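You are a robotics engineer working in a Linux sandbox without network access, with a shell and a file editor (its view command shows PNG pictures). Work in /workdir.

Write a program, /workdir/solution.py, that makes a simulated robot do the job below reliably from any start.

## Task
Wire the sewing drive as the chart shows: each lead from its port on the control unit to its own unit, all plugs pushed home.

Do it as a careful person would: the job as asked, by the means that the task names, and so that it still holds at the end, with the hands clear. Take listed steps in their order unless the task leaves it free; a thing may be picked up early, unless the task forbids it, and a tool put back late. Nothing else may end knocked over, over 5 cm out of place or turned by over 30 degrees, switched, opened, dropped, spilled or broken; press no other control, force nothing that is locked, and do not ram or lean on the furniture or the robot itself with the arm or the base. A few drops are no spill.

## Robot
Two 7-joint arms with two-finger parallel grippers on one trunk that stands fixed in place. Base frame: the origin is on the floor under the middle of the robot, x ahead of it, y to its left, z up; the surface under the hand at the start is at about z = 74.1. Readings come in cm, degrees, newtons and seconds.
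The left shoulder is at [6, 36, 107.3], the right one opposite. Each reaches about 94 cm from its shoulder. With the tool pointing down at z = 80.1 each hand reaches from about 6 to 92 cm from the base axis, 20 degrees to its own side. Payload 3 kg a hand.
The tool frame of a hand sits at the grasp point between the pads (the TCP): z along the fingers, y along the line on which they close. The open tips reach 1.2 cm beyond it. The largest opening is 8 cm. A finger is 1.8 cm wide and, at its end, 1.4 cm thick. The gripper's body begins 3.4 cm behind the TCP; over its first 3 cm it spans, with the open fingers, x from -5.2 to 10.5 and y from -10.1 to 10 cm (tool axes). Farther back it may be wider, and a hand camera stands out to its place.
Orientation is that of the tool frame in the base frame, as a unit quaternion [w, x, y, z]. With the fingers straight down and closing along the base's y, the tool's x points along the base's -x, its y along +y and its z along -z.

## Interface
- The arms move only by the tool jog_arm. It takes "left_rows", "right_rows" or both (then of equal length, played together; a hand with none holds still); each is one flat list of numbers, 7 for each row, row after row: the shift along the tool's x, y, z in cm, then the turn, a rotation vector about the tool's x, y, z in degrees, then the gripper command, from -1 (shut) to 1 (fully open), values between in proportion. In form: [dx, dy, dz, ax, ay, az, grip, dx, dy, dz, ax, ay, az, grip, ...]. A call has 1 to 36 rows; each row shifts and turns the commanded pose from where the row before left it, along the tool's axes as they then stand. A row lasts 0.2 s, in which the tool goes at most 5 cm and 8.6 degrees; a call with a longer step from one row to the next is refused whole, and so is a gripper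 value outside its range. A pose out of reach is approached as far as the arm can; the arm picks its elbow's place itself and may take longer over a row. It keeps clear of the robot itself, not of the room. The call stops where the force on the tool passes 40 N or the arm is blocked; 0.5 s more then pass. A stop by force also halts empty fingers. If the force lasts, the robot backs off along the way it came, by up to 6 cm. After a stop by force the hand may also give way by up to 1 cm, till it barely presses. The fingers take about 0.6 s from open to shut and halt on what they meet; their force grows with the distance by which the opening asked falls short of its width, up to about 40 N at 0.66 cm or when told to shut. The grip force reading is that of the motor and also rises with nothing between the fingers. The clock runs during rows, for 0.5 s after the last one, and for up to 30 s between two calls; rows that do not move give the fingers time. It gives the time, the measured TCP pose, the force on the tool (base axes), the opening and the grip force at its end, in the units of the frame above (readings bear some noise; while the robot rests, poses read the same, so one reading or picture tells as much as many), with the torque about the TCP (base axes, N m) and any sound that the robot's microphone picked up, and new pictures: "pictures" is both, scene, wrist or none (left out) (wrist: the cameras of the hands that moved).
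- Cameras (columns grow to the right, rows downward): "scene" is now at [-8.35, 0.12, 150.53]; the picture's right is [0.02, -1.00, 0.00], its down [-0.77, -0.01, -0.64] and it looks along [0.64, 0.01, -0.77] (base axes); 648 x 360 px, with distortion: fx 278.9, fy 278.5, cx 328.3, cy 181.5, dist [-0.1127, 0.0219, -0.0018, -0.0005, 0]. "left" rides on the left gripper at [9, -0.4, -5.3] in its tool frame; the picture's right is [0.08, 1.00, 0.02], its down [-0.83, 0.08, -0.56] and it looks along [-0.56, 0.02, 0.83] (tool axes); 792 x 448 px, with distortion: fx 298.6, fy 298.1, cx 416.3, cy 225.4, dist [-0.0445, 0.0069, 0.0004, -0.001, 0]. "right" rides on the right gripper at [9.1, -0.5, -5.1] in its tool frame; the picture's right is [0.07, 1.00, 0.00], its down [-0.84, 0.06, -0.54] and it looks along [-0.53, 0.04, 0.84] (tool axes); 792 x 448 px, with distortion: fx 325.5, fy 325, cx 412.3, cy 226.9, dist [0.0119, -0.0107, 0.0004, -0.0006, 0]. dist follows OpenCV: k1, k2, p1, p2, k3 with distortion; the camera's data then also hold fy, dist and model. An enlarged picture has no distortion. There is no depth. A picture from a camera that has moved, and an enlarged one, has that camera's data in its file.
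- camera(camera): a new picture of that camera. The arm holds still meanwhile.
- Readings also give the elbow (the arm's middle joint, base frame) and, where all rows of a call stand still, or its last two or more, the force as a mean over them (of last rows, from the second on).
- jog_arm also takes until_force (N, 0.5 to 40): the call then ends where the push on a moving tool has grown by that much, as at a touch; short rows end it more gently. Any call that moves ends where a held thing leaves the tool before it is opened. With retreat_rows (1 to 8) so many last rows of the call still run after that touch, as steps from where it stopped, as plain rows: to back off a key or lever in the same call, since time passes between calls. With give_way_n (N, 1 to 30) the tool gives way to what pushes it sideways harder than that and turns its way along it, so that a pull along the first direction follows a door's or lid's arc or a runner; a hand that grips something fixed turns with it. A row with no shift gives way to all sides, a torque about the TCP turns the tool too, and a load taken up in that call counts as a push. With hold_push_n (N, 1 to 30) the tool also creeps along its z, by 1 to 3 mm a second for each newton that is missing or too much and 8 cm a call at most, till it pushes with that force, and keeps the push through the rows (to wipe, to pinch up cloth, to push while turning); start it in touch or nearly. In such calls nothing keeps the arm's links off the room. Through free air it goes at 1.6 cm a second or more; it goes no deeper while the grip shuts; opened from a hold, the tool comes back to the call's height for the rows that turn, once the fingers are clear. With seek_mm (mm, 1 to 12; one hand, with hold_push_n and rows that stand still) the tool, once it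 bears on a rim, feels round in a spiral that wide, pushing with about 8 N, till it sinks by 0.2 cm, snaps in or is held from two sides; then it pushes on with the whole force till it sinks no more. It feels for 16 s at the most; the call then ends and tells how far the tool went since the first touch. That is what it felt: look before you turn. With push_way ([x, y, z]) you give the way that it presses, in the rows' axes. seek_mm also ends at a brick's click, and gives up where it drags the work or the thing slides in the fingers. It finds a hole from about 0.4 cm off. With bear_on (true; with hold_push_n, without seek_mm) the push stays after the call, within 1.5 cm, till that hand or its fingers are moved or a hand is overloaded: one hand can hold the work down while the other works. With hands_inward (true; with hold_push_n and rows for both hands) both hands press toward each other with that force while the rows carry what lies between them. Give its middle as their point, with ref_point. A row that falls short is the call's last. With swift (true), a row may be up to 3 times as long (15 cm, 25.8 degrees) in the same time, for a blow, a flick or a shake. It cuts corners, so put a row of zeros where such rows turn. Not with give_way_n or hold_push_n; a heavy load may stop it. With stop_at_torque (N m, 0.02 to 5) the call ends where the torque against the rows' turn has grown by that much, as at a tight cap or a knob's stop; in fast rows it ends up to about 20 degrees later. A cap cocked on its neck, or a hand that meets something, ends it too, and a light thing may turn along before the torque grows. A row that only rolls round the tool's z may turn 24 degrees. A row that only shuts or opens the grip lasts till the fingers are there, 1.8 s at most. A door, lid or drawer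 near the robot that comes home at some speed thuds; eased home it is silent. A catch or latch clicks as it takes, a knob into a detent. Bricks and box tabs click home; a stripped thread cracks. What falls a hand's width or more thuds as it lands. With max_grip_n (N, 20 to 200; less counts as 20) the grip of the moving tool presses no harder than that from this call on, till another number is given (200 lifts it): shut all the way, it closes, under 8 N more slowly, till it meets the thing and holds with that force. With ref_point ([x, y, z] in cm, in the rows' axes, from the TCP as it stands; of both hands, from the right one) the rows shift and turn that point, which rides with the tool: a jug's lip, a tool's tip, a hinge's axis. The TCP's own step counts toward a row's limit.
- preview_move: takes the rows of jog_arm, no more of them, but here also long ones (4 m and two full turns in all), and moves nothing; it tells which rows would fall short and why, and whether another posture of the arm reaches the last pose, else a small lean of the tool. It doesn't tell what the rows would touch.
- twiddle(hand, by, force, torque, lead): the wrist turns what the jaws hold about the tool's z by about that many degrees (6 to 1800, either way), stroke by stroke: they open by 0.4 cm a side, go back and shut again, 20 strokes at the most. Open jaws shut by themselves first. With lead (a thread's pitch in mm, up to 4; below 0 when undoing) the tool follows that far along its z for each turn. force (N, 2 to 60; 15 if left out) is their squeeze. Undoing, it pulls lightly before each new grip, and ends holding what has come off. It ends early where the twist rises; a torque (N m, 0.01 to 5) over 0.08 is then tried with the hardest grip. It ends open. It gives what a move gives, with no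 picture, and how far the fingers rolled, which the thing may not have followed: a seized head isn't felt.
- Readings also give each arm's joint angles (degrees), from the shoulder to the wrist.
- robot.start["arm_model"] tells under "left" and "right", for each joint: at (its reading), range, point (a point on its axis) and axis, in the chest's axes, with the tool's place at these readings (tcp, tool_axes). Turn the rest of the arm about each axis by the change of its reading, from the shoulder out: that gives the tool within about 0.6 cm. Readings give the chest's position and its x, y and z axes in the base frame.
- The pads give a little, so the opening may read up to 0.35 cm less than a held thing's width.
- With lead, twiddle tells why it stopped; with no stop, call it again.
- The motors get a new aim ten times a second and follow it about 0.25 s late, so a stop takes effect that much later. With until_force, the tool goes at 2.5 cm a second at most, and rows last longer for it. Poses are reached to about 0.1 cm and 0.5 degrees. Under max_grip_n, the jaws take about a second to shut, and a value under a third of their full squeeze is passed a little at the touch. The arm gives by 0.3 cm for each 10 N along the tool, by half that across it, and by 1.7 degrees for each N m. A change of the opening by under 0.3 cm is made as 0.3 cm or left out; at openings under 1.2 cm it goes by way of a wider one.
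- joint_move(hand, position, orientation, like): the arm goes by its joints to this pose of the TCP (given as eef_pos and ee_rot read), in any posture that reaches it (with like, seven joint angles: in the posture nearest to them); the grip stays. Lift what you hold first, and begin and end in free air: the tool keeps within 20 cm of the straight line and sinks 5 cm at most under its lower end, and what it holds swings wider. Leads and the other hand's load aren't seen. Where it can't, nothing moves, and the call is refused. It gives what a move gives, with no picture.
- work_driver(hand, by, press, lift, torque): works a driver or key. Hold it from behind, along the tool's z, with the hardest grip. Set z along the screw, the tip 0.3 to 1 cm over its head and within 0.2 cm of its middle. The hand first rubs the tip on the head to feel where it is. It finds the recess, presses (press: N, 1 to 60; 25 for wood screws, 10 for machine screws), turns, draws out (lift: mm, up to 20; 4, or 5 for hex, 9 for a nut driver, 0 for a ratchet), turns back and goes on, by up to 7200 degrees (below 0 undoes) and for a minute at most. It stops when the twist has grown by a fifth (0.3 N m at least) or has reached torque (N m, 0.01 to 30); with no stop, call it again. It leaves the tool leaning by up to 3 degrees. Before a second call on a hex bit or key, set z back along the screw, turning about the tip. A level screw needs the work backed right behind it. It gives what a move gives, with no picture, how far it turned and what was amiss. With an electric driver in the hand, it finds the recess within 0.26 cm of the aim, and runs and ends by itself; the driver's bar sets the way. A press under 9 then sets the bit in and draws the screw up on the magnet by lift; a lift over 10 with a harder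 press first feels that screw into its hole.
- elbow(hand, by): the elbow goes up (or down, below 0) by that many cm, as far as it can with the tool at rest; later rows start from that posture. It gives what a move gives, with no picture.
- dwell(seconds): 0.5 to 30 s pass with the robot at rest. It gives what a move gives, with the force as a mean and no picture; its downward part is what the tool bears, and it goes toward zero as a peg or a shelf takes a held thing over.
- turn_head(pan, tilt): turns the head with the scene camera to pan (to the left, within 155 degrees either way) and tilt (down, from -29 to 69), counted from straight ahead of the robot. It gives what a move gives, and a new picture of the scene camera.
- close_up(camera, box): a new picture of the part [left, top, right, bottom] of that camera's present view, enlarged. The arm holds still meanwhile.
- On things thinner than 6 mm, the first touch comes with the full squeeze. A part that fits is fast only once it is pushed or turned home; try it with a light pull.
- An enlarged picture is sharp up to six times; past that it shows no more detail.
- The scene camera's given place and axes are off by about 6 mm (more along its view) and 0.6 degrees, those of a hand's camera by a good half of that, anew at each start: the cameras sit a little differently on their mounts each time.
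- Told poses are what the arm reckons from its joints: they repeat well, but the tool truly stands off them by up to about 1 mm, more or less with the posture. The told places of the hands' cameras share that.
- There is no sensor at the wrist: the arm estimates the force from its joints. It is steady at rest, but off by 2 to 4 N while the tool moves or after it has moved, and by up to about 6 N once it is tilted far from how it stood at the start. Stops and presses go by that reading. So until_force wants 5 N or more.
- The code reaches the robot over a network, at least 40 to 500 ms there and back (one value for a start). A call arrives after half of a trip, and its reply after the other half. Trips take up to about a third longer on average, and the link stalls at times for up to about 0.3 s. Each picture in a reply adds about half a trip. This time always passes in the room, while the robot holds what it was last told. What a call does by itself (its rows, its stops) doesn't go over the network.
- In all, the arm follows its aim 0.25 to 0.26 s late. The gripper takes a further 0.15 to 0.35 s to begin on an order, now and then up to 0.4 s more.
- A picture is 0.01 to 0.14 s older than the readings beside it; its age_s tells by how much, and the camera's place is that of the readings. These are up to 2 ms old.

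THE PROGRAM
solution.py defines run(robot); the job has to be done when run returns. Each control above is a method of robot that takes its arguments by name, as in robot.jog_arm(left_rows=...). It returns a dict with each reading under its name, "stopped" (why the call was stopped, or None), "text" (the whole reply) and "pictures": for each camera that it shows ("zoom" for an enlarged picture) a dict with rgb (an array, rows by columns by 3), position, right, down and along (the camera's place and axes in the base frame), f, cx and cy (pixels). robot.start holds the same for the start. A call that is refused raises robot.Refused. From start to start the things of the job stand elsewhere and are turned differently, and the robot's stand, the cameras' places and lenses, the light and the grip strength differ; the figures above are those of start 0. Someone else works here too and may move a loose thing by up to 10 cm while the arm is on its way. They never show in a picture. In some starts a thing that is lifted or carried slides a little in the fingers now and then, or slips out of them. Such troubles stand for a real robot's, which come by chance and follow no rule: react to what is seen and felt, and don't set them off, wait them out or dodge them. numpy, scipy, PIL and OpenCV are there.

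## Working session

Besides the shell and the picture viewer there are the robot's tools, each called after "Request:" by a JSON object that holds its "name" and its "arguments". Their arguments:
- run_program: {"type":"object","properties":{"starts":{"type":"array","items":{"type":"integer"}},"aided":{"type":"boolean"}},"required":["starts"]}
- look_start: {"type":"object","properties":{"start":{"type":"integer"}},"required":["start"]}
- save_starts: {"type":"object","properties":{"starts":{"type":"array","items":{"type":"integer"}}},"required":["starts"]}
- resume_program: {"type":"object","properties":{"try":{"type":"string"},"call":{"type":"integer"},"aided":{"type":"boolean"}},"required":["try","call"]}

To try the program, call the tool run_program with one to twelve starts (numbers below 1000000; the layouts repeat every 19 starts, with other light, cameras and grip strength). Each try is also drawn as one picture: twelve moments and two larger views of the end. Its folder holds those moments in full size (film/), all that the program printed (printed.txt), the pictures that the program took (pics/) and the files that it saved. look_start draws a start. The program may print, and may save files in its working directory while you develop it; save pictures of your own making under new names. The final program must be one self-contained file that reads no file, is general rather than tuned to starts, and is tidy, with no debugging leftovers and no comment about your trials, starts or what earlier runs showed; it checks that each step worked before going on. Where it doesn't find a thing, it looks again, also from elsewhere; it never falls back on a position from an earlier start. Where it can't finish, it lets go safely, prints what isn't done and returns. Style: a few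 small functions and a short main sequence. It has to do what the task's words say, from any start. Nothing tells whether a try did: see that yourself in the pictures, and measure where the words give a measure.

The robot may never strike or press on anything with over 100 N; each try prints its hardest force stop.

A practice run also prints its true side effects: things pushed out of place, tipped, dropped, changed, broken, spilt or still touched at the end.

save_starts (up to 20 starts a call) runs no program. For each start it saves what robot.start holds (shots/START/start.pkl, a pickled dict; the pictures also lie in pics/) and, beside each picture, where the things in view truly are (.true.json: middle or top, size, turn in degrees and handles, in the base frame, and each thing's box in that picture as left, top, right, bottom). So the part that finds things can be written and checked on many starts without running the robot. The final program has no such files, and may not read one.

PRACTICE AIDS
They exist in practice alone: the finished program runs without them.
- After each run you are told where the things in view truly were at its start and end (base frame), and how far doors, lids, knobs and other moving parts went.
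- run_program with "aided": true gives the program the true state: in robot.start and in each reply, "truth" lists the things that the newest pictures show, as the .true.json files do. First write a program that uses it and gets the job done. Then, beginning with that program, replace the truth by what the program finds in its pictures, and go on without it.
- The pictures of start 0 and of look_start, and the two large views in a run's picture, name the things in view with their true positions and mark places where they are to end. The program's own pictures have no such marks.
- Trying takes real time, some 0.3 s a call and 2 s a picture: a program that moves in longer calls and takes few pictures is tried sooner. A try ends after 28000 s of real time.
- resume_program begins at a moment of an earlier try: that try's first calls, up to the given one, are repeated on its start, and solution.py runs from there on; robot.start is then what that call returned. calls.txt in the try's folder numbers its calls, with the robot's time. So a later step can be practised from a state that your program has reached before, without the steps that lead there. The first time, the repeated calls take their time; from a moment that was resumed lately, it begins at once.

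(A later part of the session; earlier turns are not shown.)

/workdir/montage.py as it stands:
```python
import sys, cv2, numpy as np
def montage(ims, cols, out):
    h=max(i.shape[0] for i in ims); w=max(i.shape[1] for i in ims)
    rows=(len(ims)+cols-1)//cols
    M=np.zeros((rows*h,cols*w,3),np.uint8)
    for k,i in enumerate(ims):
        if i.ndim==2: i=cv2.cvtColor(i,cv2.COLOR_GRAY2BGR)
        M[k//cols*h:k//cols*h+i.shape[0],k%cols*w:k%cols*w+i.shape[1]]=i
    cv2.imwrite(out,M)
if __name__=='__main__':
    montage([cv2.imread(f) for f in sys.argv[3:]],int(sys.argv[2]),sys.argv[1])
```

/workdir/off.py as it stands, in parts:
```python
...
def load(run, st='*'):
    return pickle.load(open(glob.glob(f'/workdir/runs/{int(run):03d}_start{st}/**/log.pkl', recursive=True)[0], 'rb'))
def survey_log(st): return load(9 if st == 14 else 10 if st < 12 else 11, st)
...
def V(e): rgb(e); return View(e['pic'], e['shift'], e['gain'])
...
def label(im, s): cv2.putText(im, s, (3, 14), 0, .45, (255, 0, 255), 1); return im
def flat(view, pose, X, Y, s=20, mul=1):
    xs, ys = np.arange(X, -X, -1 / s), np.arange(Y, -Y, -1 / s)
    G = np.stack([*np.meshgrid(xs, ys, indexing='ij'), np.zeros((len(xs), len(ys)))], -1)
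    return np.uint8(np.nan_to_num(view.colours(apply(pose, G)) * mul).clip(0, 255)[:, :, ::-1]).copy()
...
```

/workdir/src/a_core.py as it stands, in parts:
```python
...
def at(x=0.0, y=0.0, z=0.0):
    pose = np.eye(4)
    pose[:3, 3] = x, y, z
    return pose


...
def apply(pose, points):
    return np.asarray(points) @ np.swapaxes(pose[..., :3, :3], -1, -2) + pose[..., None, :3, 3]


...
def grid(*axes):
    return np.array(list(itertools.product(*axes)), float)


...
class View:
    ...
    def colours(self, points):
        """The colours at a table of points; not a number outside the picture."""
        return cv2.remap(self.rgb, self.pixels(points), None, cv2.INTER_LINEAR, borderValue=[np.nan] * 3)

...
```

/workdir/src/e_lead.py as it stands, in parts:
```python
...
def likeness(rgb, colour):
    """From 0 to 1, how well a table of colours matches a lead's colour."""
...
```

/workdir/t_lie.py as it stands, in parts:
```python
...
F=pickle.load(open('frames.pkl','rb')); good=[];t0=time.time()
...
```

View /workdir/v/a.png

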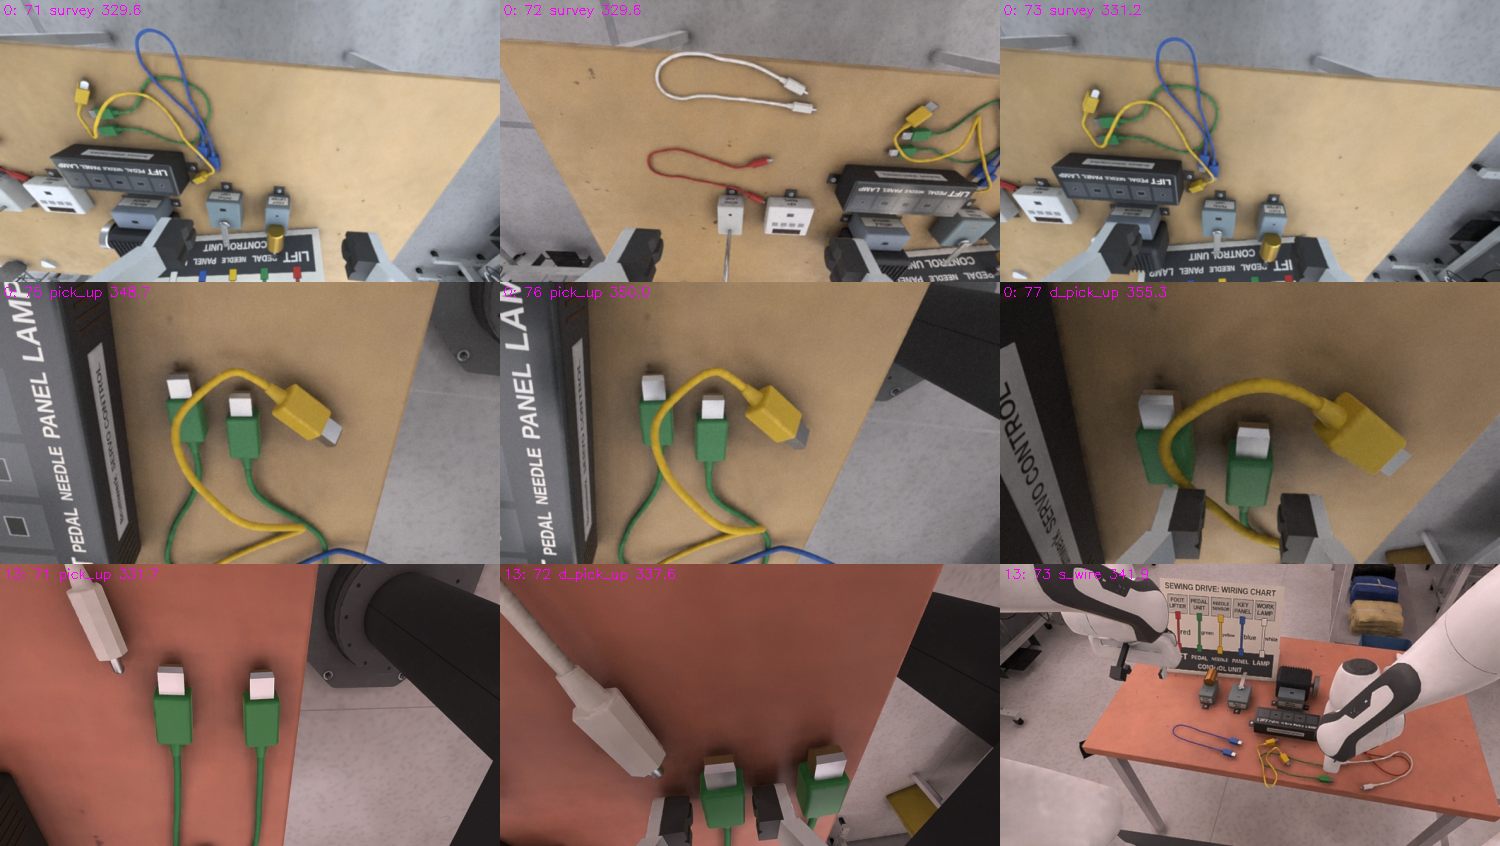

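```bash
cd /workdir && cat t_lie.py | head -30; python -c "
from off import *
L=survey_log(0); print([(i,e['tag'],e['cam']) for i,e in enumerate(L)]); F=pickle.load(open('frames.pkl','rb')); print(type(F), F[0])"
```

```text
from off import *
SL={'red':0,'green':1,'yellow':2,'blue':3,'white':4}
F=pickle.load(open('frames.pkl','rb')); good=[];t0=time.time()
for st in range(19):
    L=survey_log(st); B,k=F[st][:2]; out=[]; D=Drive.__new__(Drive); D.frame,D.scale=B,k
    for c in SL:
        ld=Lead(c,SL[c],k); T=[t for t in L[0]['start_truth'] if t['name']==c+' plug']; hit=set()
        for h in (0,1):
            vs=[V(L[10+h]),V(L[12+h])]
            for P,s in ld.lying_plugs(vs,D):
                d=[norm(P[:3,3]-t['centre']) for t in T]
                if d and min(d)<1:
                    t=T[np.argmin(d)]; hit.add(np.argmin(d)); a=(heading(P[:,2])-t['yaw'])%180-90; good.append((SL[c],s,min(d),abs(a)))
                    if s<.35 or abs(a)>12 or P[1,2]*(-1 if c[0] in 'rw' else 1)<0: out.append(f'{c} weak {s:.2f} a{a:.0f} {P[1,2]:.1f}')
                elif s>.27: out.append(f'{c} FALSE {s:.2f} {(inverse(B)@P)[:3,3].round(0)}')
        out+=[f'{c} MISS {(inverse(B)@[*t["centre"],1])[:3].round(0)}' for j,t in enumerate(T) if j not in hit and any(all(np.isfinite(V(L[i+h]).colours((t['centre']+grid([-1,1],[-1,1],[0]))[None])).all() for i in (10,12)) for h in (0,1))]
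    if out: print(st,'; '.join(out))
g=np.array(good); print(time.time()-t0)
for c in SL: print(c,np.percentile(g[g[:,0]==SL[c],1:],[0,10,50,90,100],axis=0).T.round(2).tolist())
[(0, 'calibrate', 'left'), (1, 'calibrate', 'right'), (2, 'scene', 'scene'), (3, 'chart', 'scene'), (4, 'survey', 'left'), (5, 'survey', 'right'), (6, 'survey', 'left'), (7, 'survey', 'left'), (8, 'survey', 'right'), (9, 'survey', 'right'), (10, 'sweep', 'left'), (11, 'sweep', 'right'), (12, 'sweep', 'left'), (13, 'sweep', 'right')]
<class 'dict'> [array([[ 0.99974517,  0.02257442,  0.        , 63.62964294],
       [-0.02257442,  0.99974517,  0.        , -0.97821035],
       [ 0.        ,  0.        ,  1.        , 74.1       ],
       [ 0.        ,  0.        ,  0.        ,  1.        ]]), np.float64(0.9999362647089345), array([[ 0.99974517,  0.02257442,  0.        , 70.54423606],
       [-0.02257442,  0.99974517,  0.        , 27.53725422],
       [ 0.        ,  0.        ,  1.        , 78.56845802],
       [ 0.        ,  0.        ,  0.        ,  1.        ]]), array([[ 0.9995877 ,  0.02871277,  0.        , 70.40264843],
       [-0.02871277,  0.9995877 ,  0.        , 16.5309525 ],
       [ 0.        ,  0.        ,  1.        , 77.96508454],
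       [ 0.        ,  0.        ,  0.        ,  1.        ]]), array([[ 0.99989485,  0.0145011 ,  0.        , 73.49970577],
       [-0.0145011 ,  0.99989485,  0.        , -1.24035048],
       [ 0.        ,  0.        ,  1.        , 79.75667518],
       [ 0.        ,  0.        ,  0.        ,  1.        ]]), array([[  0.99991716,   0.01287141,   0.        ,  69.63236184],
       [ -0.01287141,   0.99991716,   0.        , -19.72194815],
       [  0.        ,   0.        ,   1.        ,  76.97997592],
       [  0.        ,   0.        ,   0.        ,   1.        ]]), array([[  0.99974517,   0.02257442,   0.        ,  69.4272266 ],
       [ -0.02257442,   0.99974517,   0.        , -31.22783241],
       [  0.        ,   0.        ,   1.        ,  77.50411564],
       [  0.        ,   0.        ,   0.        ,   1.        ]])]
```

```bash
cd /workdir && cat > t_mos.py <<'EOF'
from off import *
F=pickle.load(open('frames.pkl','rb')); ims=[]
for st in range(19):
    L=survey_log(st); B=F[st][0]
    ims.append(label(np.hstack([flat(V(L[10+h]),B@at(-6,25*s,.3),18,25,5) for h,s in((0,1),(1,-1))]),str(st)))
montage(ims,3,'v/a.png')
EOF
python t_mos.py
```

```text
(no output)
```

View /workdir/v/a.png

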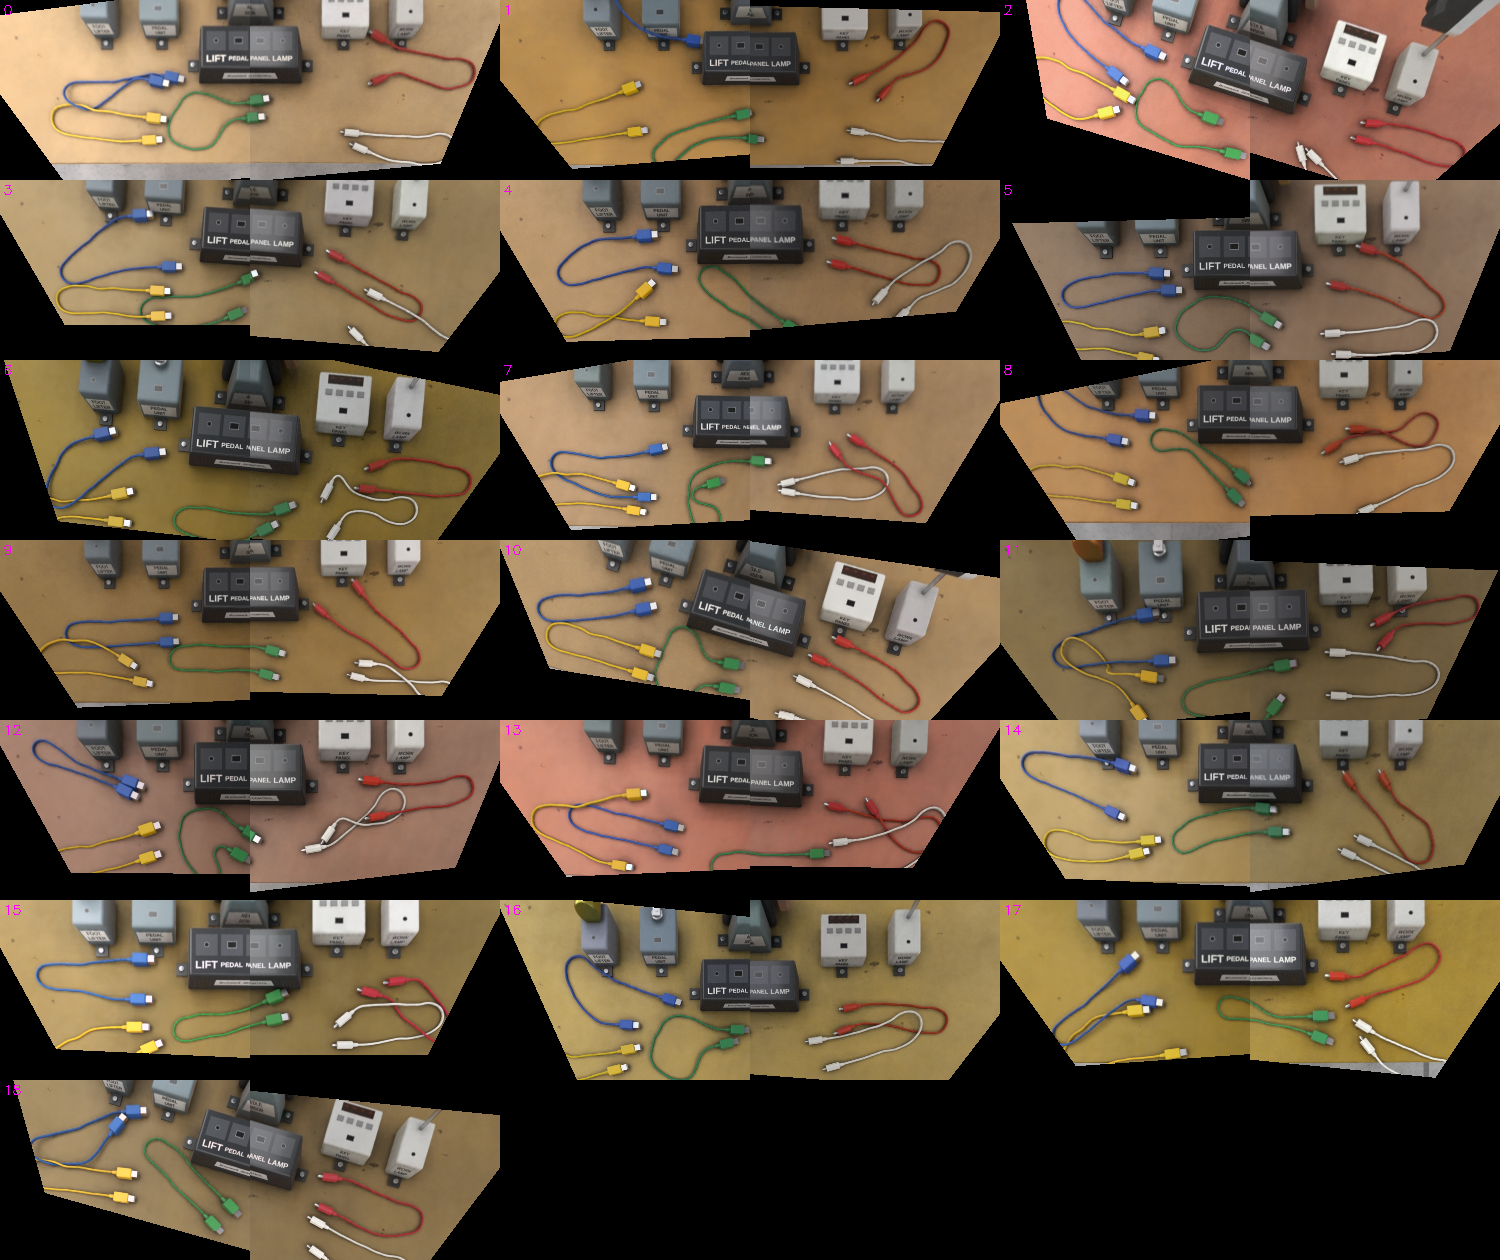

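```bash
cd /workdir && cat > t_top.py <<'EOF'
from off import *
F=pickle.load(open('frames.pkl','rb')); ims=[]
COL={'red':(0,0,255),'yellow':(0,255,255),'green':(0,200,0),'blue':(255,0,0),'white':(255,255,255)}
def masks(view,B,side):
    places=apply(B,grid(np.arange(8,-26,-.1),side*np.arange(50,0,-.1),[.3])).reshape(340,500,3)
    rgb=np.nan_to_num(view.colours(places))
    table=np.float32(cv2.medianBlur(np.uint8(rgb.clip(0,255)),61))
    ratio=np.log((rgb+10)/(table+10))
    W={'red':(1,-1.3,.3),'yellow':(.6,1,-1),'green':(-1.3,1.3,0),'blue':(-.6,-.4,1),'white':(-.4,0,1)}
    on=cv2.cvtColor(table,cv2.COLOR_RGB2HSV)[...,1]>.15
    return rgb,{c:on*likeness(rgb,c)*(ratio@W[c]>.25)>.5 for c in COL}
for st in map(int,sys.argv[1:]):
    L=survey_log(st); B=F[st][0]
    for h,s in((0,1),(1,-1)):
        im,M=masks(V(L[10+h]),B,s); o=np.zeros(im.shape,np.uint8)
        for c in M: o[M[c]]=COL[c]
        K=cv2.getStructuringElement(cv2.MORPH_ELLIPSE,(13,13))
        print(st,h,{a+'<'+b:n for a in M for b in M if a!=b for n in [int((cv2.morphologyEx(np.uint8(M[a]),cv2.MORPH_CLOSE,K)&M[b]&~M[a]).sum())] if n})
        ims+=[label(cv2.resize(np.uint8(im.clip(0,255))[:,:,::-1],(375,255)),str(st)),cv2.resize(o,(375,255),interpolation=cv2.INTER_AREA)]
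montage(ims,4,'v/a.png')
EOF
python t_top.py 0 6 7 13 17
```

```text
0 0 {'blue<white': 5, 'white<blue': 80}
0 1 {'green<white': 1}
6 0 {'blue<white': 4, 'white<blue': 214}
6 1 {'red<white': 6, 'green<white': 1}
7 0 {'blue<white': 2, 'white<blue': 86}
7 1 {'white<red': 5}
13 0 {'red<green': 3, 'yellow<white': 1, 'blue<white': 4, 'white<blue': 14}
13 1 {'red<white': 6}
17 0 {'yellow<blue': 3, 'yellow<white': 5, 'blue<white': 14, 'white<blue': 952}
17 1 {'red<white': 1}
```

View /workdir/v/a.png

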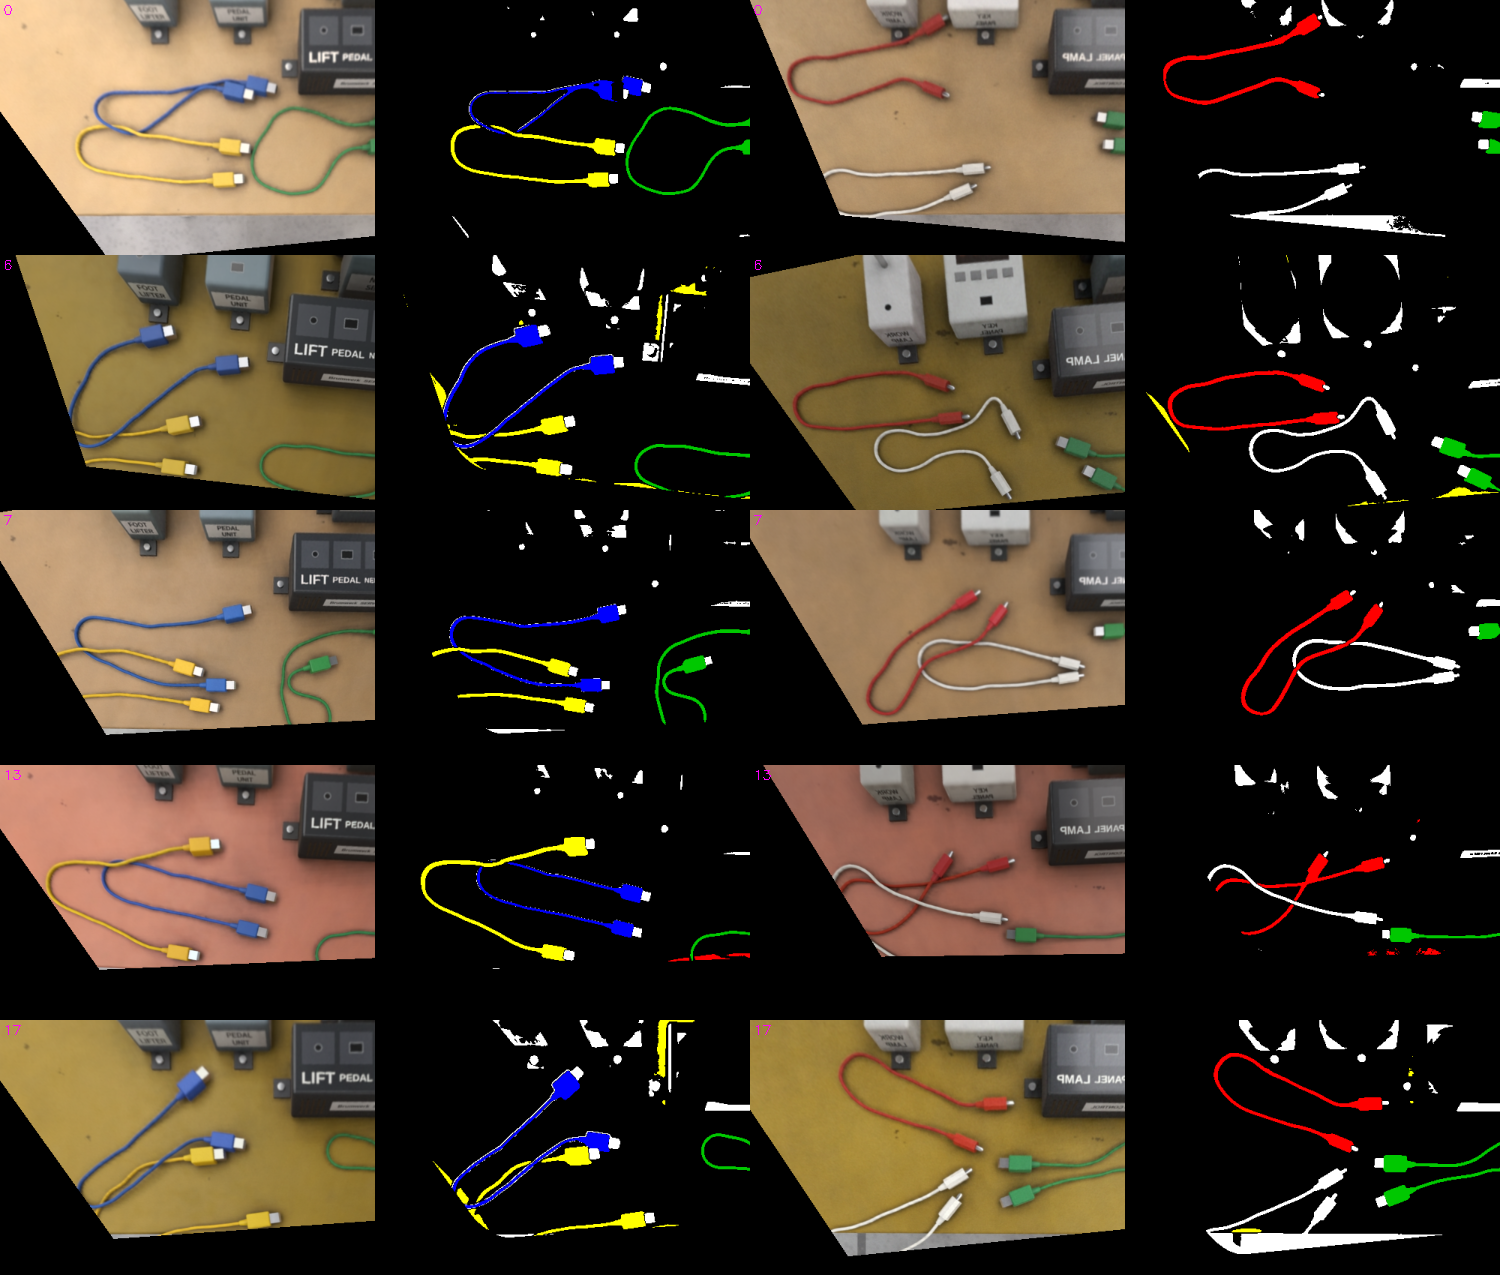

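```bash
cd /workdir && ls && cat mk.sh && wc -l src/*.py && cat src/a_core.py src/b_robot.py
```

```text
aid.py
base.py
bk.py
e1.py
e2.py
e3.py
e4.py
e5.py
ed.py
film.py
frames.pkl
held.pkl
ids.py
kin.py
lg.py
mk.sh
mkheld.py
montage.py
off.py
pics
runs
sh2.py
shots
show.py
solution.py
src
start0
t_box.py
t_cal.py
t_cast.py
t_col.py
t_col2.py
t_dim.py
t_hang.py
t_held.py
t_held2.py
t_layout.py
t_lie.py
t_mos.py
t_probe.py
t_push.py
t_room.py
t_sock.py
t_top.py
t_up.py
t_view.py
t_wr.py
v
x1.py
cat src/[a-y]_*.py src/dev.py "$@" > solution.py
  154 src/a_core.py
  128 src/b_robot.py
   34 src/c_bench.py
   70 src/d_socket.py
   70 src/dev.py
   81 src/e_lead.py
   24 src/f_chart.py
  101 src/g_pick.py
  116 src/h_hang.py
   75 src/i_plug.py
   77 src/j_main.py
  930 total
"""Wires the sewing drive as its chart shows."""
import copy
import itertools

import cv2
import numpy as np
from scipy.spatial.transform import Rotation

inverse, norm = np.linalg.inv, np.linalg.norm
RANDOM = np.random.default_rng(0)


class Setback(Exception):
    """A step did not work."""


# Geometry. Poses are 4 x 4 matrices, in cm.

def at(x=0.0, y=0.0, z=0.0):
    pose = np.eye(4)
    pose[:3, 3] = x, y, z
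    return pose


def nudges(steps):
    """Poses from rows of a shift and a rotation vector in degrees."""
    poses = np.tile(np.eye(4), (len(steps), 1, 1))
    poses[:, :3, 3] = steps[:, :3]
    poses[:, :3, :3] = Rotation.from_rotvec(steps[:, 3:], degrees=True).as_matrix()
    return poses


def turn(x=0.0, y=0.0, z=0.0):
    return nudges(np.array([[0, 0, 0, x, y, z]], float))[0]


def apply(pose, points):
    return np.asarray(points) @ np.swapaxes(pose[..., :3, :3], -1, -2) + pose[..., None, :3, 3]


def apart(pose, other):
    return norm((pose - other)[:3, 3])


def heading(vector):
    return np.degrees(np.arctan2(vector[1], vector[0]))


def angles(pose):
    """Its turns about z, then x, then y."""
    return Rotation.from_matrix(pose[:3, :3]).as_euler('ZXY', degrees=True)


def grid(*axes):
    return np.array(list(itertools.product(*axes)), float)


def prism(section, bottom, top, spacing=0.3, taper=1.0):
    """Points on the edges of a prism along z: each with its edge's direction and the normals of the two faces there."""
    up, edges = np.array([0, 0, 1.0]), []
    corners = np.c_[section, np.zeros(len(section))]
    for a, b, c in zip(corners, np.roll(corners, -1, 0), np.roll(corners, -2, 0)):
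        face, following = np.cross(b - a, up), np.cross(c - b, up)
        low, high = np.array([a, b]) + bottom * up, taper * np.array([a, b]) + top * up
        edges += [(low[1], high[1], face, following), (*high, up, face), (*low, face, -up)]
    return outline(edges, spacing)


def outline(edges, spacing):
    """Sample points on edges (from, to, normal of the face on the left, normal of the face on the right)."""
    return np.array([(a + (b - a) * (i + 0.5) / count, (b - a) / count, left, right)
                     for a, b, left, right in np.array(edges, float)
                     for count in [int(np.ceil(norm(b - a) / spacing))] for i in range(count)], np.float32)


def ring(radius, corners):
    arcs = (np.arange(corners) + 0.5) * 2 * np.pi / corners
    return radius * np.c_[np.cos(arcs), np.sin(arcs)]


def oblong(x, y):
    return np.array([(x, y), (-x, y), (-x, -y), (x, -y)]) / 2


DOWN = turn(y=180)


# Vision.

class View:
    """A picture with its camera, undistorted and white-balanced."""

    def __init__(self, picture, shift=0.0, gain=1.0):
        lens = np.array([[picture['f'], 0, picture['cx'] - 0.5],
                         [0, picture.get('fy', picture['f']), picture['cy'] - 0.5], [0, 0, 1]])
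        rgb = cv2.undistort(np.asarray(picture['rgb']), lens, np.array(picture.get('dist', np.zeros(5)), float))
        self.rgb = cv2.GaussianBlur(np.float32(rgb * gain), (0, 0), 0.7) + 1
        self.eye = np.float32(picture['position'] + shift)
        self.matrix = np.float32(lens @ [picture['right'], picture['down'], picture['along']])

    def pixels(self, points):
        seen = (np.float32(points) - self.eye) @ self.matrix.T
        return seen[..., :2] / np.maximum(seen[..., 2:], 0.1)

    def ray(self, pixel):
        way = inverse(self.matrix) @ [*pixel, 1]
        return way / norm(way)

    def colours(self, points):
        """The colours at a table of points; not a number outside the picture."""
        return cv2.remap(self.rgb, self.pixels(points), None, cv2.INTER_LINEAR, borderValue=[np.nan] * 3)

    def across(self, shape, poses, gap):
        """For each pose of a shape: the colours just inside and outside its silhouette, and each sample's share of it."""
        axes = np.float32(np.swapaxes(poses[:, :3, :3], 1, 2))
        points, along, left, right = (shape[:, i] @ axes for i in range(4))
        points += poses[:, None, :3, 3]
        rays = points - self.eye
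        facing = np.float32((left * rays).sum(-1) < 0) - ((right * rays).sum(-1) < 0)
        outward = np.cross(rays, along) * facing[..., None]
        length = norm(outward, axis=-1) + 1e-6
        outward *= (gap * np.resize(np.float32([0.5, 1, 2]), len(shape)) / length)[..., None]
        return self.colours(points - outward), self.colours(points + outward), length / length.sum(1, keepdims=True)


def darker_inside(views, shape, poses, gap):
    """How much darker the pictures are just inside a shape's outline than outside it."""
    total = 1
    for view in views:
        inside, outside, share = view.across(shape, poses, gap)
        contrast = np.tanh(2 * np.log(outside.sum(-1) / inside.sum(-1)))
        total = total * np.nansum(share * contrast, 1).clip(0.01)
    return total ** (1 / len(views))


def search(score, seeds, spread, gaps, rounds=12):
    """The best pose near the seeds, and its score: random trials round the best so far, ever finer."""
    pool = np.reshape(seeds, (-1, 4, 4))
    for gap, size in zip(np.geomspace(*gaps, rounds), np.geomspace(1, 0.04, rounds)):
        if len(pool) > 12:
            pool = pool[np.argsort(-score(pool, gap))[:12]]
        steps = RANDOM.normal(size=(240, 6)) * spread * size * (RANDOM.random((240, 6)) < 0.7)
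        pool = np.concatenate([pool, RANDOM.choice(pool, 240) @ nudges(steps)])
    scores = score(pool, gaps[1])
    return pool[scores.argmax()], scores.max()


def pad_borders():
    """Where the dark pads meet the light fingers of the wide open hand, in the tool frame."""
    edges = []
    for side in (1, -1):
        for ends in ([(0.87, 4.95, 0.85), (0.87, 4.95, -0.5)], [(0.8, 4.83, -0.55), (-0.7, 4.83, -0.55)]):
            edges.append((*(np.array(ends) * [1, side, 1])[::-side], (1, 0, 0), (0, 0, 0)))
    return outline(edges, 0.08)


# The robot.

class Rig:
    """The robot, its newest readings and its two hands."""

    def __init__(self, robot):
        self.robot, self.readings = robot, robot.start
        self.hands = Hand(self, 'left', 1), Hand(self, 'right', -1)

    def other(self, hand):
        return self.hands[hand is self.hands[0]]

    def jog(self, rows, **options):
        """Plays rows for one hand or both, till something stops them."""
        for first in range(0, len(next(iter(rows.values()))), 36):
            part = {f'{hand.name}_rows': np.ravel(own[first:first + 36]).tolist() for hand, own in rows.items()}
            self.readings = self.robot.jog_arm(**part, **options)
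            if self.readings['stopped'] or 'short' in self.readings['text']:
                break

    def move(self, *waypoints, **options):
        """Moves that have to arrive."""
        self.head_for(*waypoints, **options)
        for hand, goal in waypoints[-1].items():
            miss = inverse(goal) @ hand.pose
            if self.readings['stopped'] or norm(miss[:3, 3]) > 1.5 or np.trace(miss) < 3.99:
                raise Setback(self.readings['stopped'] or f'the {hand.name} hand did not get there')

    def head_for(self, *waypoints, step=4.0, **options):
        """Straight moves through waypoints, each a dict that gives the same hands a pose."""
        poses = {hand: hand.pose for hand in waypoints[0]}
        rows = {hand: [] for hand in poses}
        for goals in waypoints:
            changes = {hand: inverse(poses[hand]) @ goals[hand] for hand in poses}
            turns = {hand: hand.turn_between(poses[hand], goals[hand]) for hand in poses}
            count = 1 + int(max(max(norm(changes[hand][:3, 3]) / step, norm(turns[hand]) / 8) for hand in poses))
            for hand, i in itertools.product(poses, range(count)):
                shift = (turn(*-turns[hand] * i / count) @ changes[hand])[:3, 3] / count
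                rows[hand].append([*shift, *turns[hand] / count, hand.opening / 4 - 1])
            poses = goals
        self.jog(rows, **options)

    def close_up(self, camera, pixels):
        """An enlarged picture of that part of a camera's view which holds these pixels."""
        size = np.array(self.robot.start['pictures'][camera]['rgb'].shape[1::-1])
        half = size * np.clip((np.ptp(pixels, axis=0) / size).max(), 1 / 6, 1) / 2
        middle = np.clip((pixels.min(0) + pixels.max(0)) / 2, half, size - half)
        box = np.rint([*middle - half, *middle + half]).astype(int).tolist()
        return self.robot.close_up(camera=camera, box=box)['pictures']['zoom']


class Hand:
    """One arm with its gripper and camera."""

    def __init__(self, rig, name, side):
        self.rig, self.name, self.side = rig, name, side
        self.shoulder = np.array([6, 36 * side])
        self.opening, self.plug, self.ready, self.since = 8.0, np.eye(4), False, 0.0
        self.first_view, self.first_pose = View(rig.robot.start['pictures'][name]), self.pose
        self.camera_error, self.gain = np.zeros(3), 1.0

    def reading(self, name):
        return self.rig.readings[f'{self.name}_{name}']

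    @property
    def pose(self):
        pose = at(*self.reading('eef_pos'))
        pose[:3, :3] = Rotation.from_quat(np.roll(self.reading('ee_rot'), -1)).as_matrix()
        return pose

    def wrist(self, pose):
        """How far the wrist is wound in a pose, from the middle of its range."""
        return (self.side * heading(pose[:, 0]) + 45) % 360 - 180

    def turn_between(self, start, goal):
        """The rotation vector from one pose to another, the way round that the wrist can go."""
        vector = Rotation.from_matrix((inverse(start) @ goal)[:3, :3]).as_rotvec(degrees=True)
        winding = self.side * (self.wrist(goal) - self.wrist(start))
        return vector * (1 - 360 / norm(vector)) if abs(winding - start[2, :3] @ vector) > 200 else vector

    def move(self, *poses, **options):
        self.rig.move(*({self: pose} for pose in poses), **options)

    @property
    def holds(self):
        return self.opening == 0 and self.reading('grip_width') > 0.1

    @property
    def cord_ahead(self):
        """Whether the held plug's cord leaves the fingers on the side away from the camera."""
        return self.plug[0, 2] < 0

    def feel(self, pose, force, step=0.4):
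        """Goes slowly toward a pose till it meets this force, and tells how far short it stopped."""
        self.rig.head_for({self: pose}, step=step, until_force=force)
        return apart(self.pose, pose)

    def unwind(self, pose):
        """Goes to a pose by the joints, with the elbow up and the wrist untwisted."""
        orientation = np.roll(Rotation.from_matrix(pose[:3, :3]).as_quat(), 1)
        like = [self.side * -heading(pose[:2, 3] - self.shoulder), 10, 0, 125, 0, 30, -30]
        self.rig.readings = self.rig.robot.joint_move(hand=self.name, position=pose[:3, 3].tolist(),
                                                      orientation=orientation.tolist(), like=like)

    def set_opening(self, opening):
        self.opening, self.ready, self.since = opening, False, self.rig.readings['time']
        self.rig.jog({self: [[0.0] * 6 + [opening / 4 - 1]]})

    def look(self, place, size):
        """A view of a box of this size round a pose."""
        corners = apply(place, grid([-0.5, 0.5], [-0.5, 0.5], [-0.5, 0.5]) * size)
        in_tool = apply(inverse(self.pose), corners) - self.camera_error
        picture = self.rig.close_up(self.name, self.first_view.pixels(apply(self.first_pose, in_tool)))
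        return View(picture, self.pose[:3, :3] @ self.camera_error, self.gain)

    def calibrate(self):
        """Corrects the camera's told place and its colour cast by the look of the hand's own fingers."""
        view, borders, span = self.look(self.pose, (3, 14, 3)), pad_borders(), np.linspace(-1.4, 1.4, 15)
        seeds = self.pose @ nudges(grid(span, span, span, [0], [0], [0]))
        seen, score = search(lambda poses, gap: darker_inside([view], borders, poses, gap),
                             seeds, (0.15, 0.15, 0.15, 0, 0, 0), (0.15, 0.02))
        if score < 0.45:
            raise Setback(f'the {self.name} camera does not show its fingers')
        self.camera_error = self.camera_error + (inverse(seen) @ self.pose)[:3, 3]
        grey = np.nanmedian(view.colours(apply(seen, grid([0.87], [-5.2, 5.2], [-0.2, 0.2, 0.6]))[None])[0], 0)
        self.gain = self.gain * grey.mean() / grey
```

```bash
cd /workdir && cat src/c_bench.py src/d_socket.py
```

```text
# The drive. Its frame lies on the table under the control unit's middle port, x away from the robot.

# Blocks as x, y, depth, width, height: control unit, needle sensor, motor, foot lifter, pedal unit, key panel, lamp.
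BLOCKS = [(-0.8, 0, 7, 20, 4.9), (9.3, 0, 4.8, 9, 5.9), (17, 0, 10, 11, 9.5), (8.3, 28.5, 7.6, 4.6, 4.5),
          (8.3, 17.5, 7.6, 6.4, 4), (8.3, -18.5, 8, 8.8, 3), (8.3, -30, 8, 4.8, 3.5)]
# What stands out from them: the lifter's cylinder, the pedal's lever, the lamp's neck, the motor's handwheel.
FITTINGS = [(12, 28.5, 6, 3.2, 7.6), (14, 17.5, 9, 2.2, 5), (12, -30, 4, 3, 19), (17, -7, 7, 3, 9)]
UNIT_SOCKETS = (6.4, 28.5, 4.5), (6.4, 17.5, 3.95), (9.6, 0, 5.95), (6.4, -18.5, 3.0), (6.4, -30, 3.5)
PITCH = 3.8
TABLE_HEIGHT = 74.1


def find_drive(view):
    """The drive's rough frame: where its grey blocks fit best on the warm-coloured table."""
    ahead, aside = np.arange(-45, 55, 0.5), np.arange(-70, 70, 0.5)
    table = grid(ahead, aside, [0]).reshape(len(ahead), len(aside), 3)
    pattern = np.ones((84, 168), np.float32)
    for x, y, depth, width, height in BLOCKS:
        corners = grid([x - depth / 2, x + depth / 2], [y - width / 2, y + width / 2], [0, height])
        as_seen = corners[:, :2] + (corners[:, :2] + [70, 0]) * corners[:, 2:] / 72
        cv2.fillConvexPoly(pattern, cv2.convexHull(np.int32(np.rint(2 * as_seen[:, ::-1] + [84, 28]))), 0)
    fits = []
    for yaw in range(-24, 25, 2):
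        frame = at(62, 0, TABLE_HEIGHT) @ turn(z=yaw)
        red, _, blue = np.moveaxis(view.colours(apply(frame, table)), -1, 0)
        warmth = np.nan_to_num((red - blue) / (red + blue + 20)).clip(0.03, 0.15)
        _, score, _, (column, row) = cv2.minMaxLoc(cv2.matchTemplate(warmth, pattern, cv2.TM_CCOEFF_NORMED))
        fits.append((score, frame @ at(*table[row + 28, column + 84])))
    score, frame = max(fits, key=lambda fit: fit[0])
    if score < 0.4:
        raise Setback('the drive is not in view')
    return frame


def mouth(is_round, scale, aside=0.0):
    """The outline of a socket's mouth."""
    return prism(scale * ((ring(0.31, 16) if is_round else oblong(0.9, 1.25)) + (0, aside)), -0.001, 0, 0.12)


def hollows(view, place):
    """The view with only that left dark which a lighter rim the size of a socket encloses."""
    extent = np.ptp(view.pixels(apply(place, [(0.5, 0, 0), (-0.5, 0, 0), (0, 0.9, 0), (0, -0.9, 0)])), axis=0)
    view = copy.copy(view)
    view.rgb = view.rgb / cv2.morphologyEx(view.rgb, cv2.MORPH_CLOSE, np.ones(np.int32(extent[::-1].clip(3, 400)) | 1))
    return view


def find_socket(views, shape, guess, reach, twist=0):
    """The pose of a socket within reach of a guess."""
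    views = [hollows(view, guess) for view in views]
    seeds = guess @ nudges(grid(*(np.linspace(-r, r, min(int(8 * r) | 1, 19)) for r in reach), [0], [0], [0]))
    socket, score = search(lambda poses, gap: darker_inside(views, shape, poses, gap),
                           seeds, (0.15, 0.15, 0.15, 0, 0, twist), (0.15, 0.025))
    note(f'socket {score:.2f}', (inverse(guess) @ socket)[:3, 3].round(2), round(heading((inverse(guess) @ socket)[:, 0]), 1))
    if score < 0.15:
        raise Setback('a socket is not to be seen')
    return socket


class Drive:
    """Where the drive stands and how large its parts are, measured on the control unit's row of ports."""

    def __init__(self, hand, rough):
        views = []
        for aside in (7, -5):
            hand.move(rough @ at(-2, aside * hand.side, 20) @ DOWN)
            views.append(hand.look(rough @ at(z=5), (9, 23, 2)))
        middle_three = np.vstack([mouth(False, 1.03, aside)[::3] for aside in (-PITCH, 0, PITCH)])
        middle = find_socket(views, middle_three, rough @ at(z=5), (4, 3.5, 2), 3)
        left, right = (find_socket(views, mouth(True, 1.03), middle @ at(y=aside), (0.6, 1.2, 0.6))[:3, 3]
                       for aside in (7.8, -7.8))
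        self.scale = norm(left - right) / (4 * PITCH)
        self.frame = at(*(left + right) / 2) @ turn(z=heading(left - right) - 90) @ at(z=-4.95 * self.scale)
        self.middle = -(self.frame @ at(-12))[1, 3] / self.frame[1, 1]

    def port(self, slot):
        return self.frame @ at(0, (2 - slot) * PITCH * self.scale, 4.95 * self.scale)

    def unit_socket(self, slot):
        x, y, height = UNIT_SOCKETS[slot]
        return self.frame @ at(x, y, height * self.scale)

    def local(self, pose):
        return (inverse(self.frame) @ pose)[:3, 3]

    def over(self, x, y, z, yaw=0, lean=0):
        """A tool pose over the table."""
        return self.frame @ at(x, y, z) @ turn(z=yaw) @ turn(y=-lean) @ DOWN

    def facing(self, hand, x, y, z, lean=0):
        """A pose in which a hand's cord points toward the other hand, and the tool leans away from it."""
        if hand.cord_ahead:
            return self.over(x, y, z, -70 * hand.side, lean)
        return self.over(x, y, z, 55 * hand.side - heading(self.frame[:, 0]), -lean)

    def rest(self, hand):
        return self.over(-12, self.middle + 36 * hand.side, 26)

    def obstacles(self):
        """Its parts as boxes: pose and size."""
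        return [(self.frame @ at(x, y), self.scale * np.array([depth, width, 2 * height]))
                for x, y, depth, width, height in BLOCKS + FITTINGS]
```

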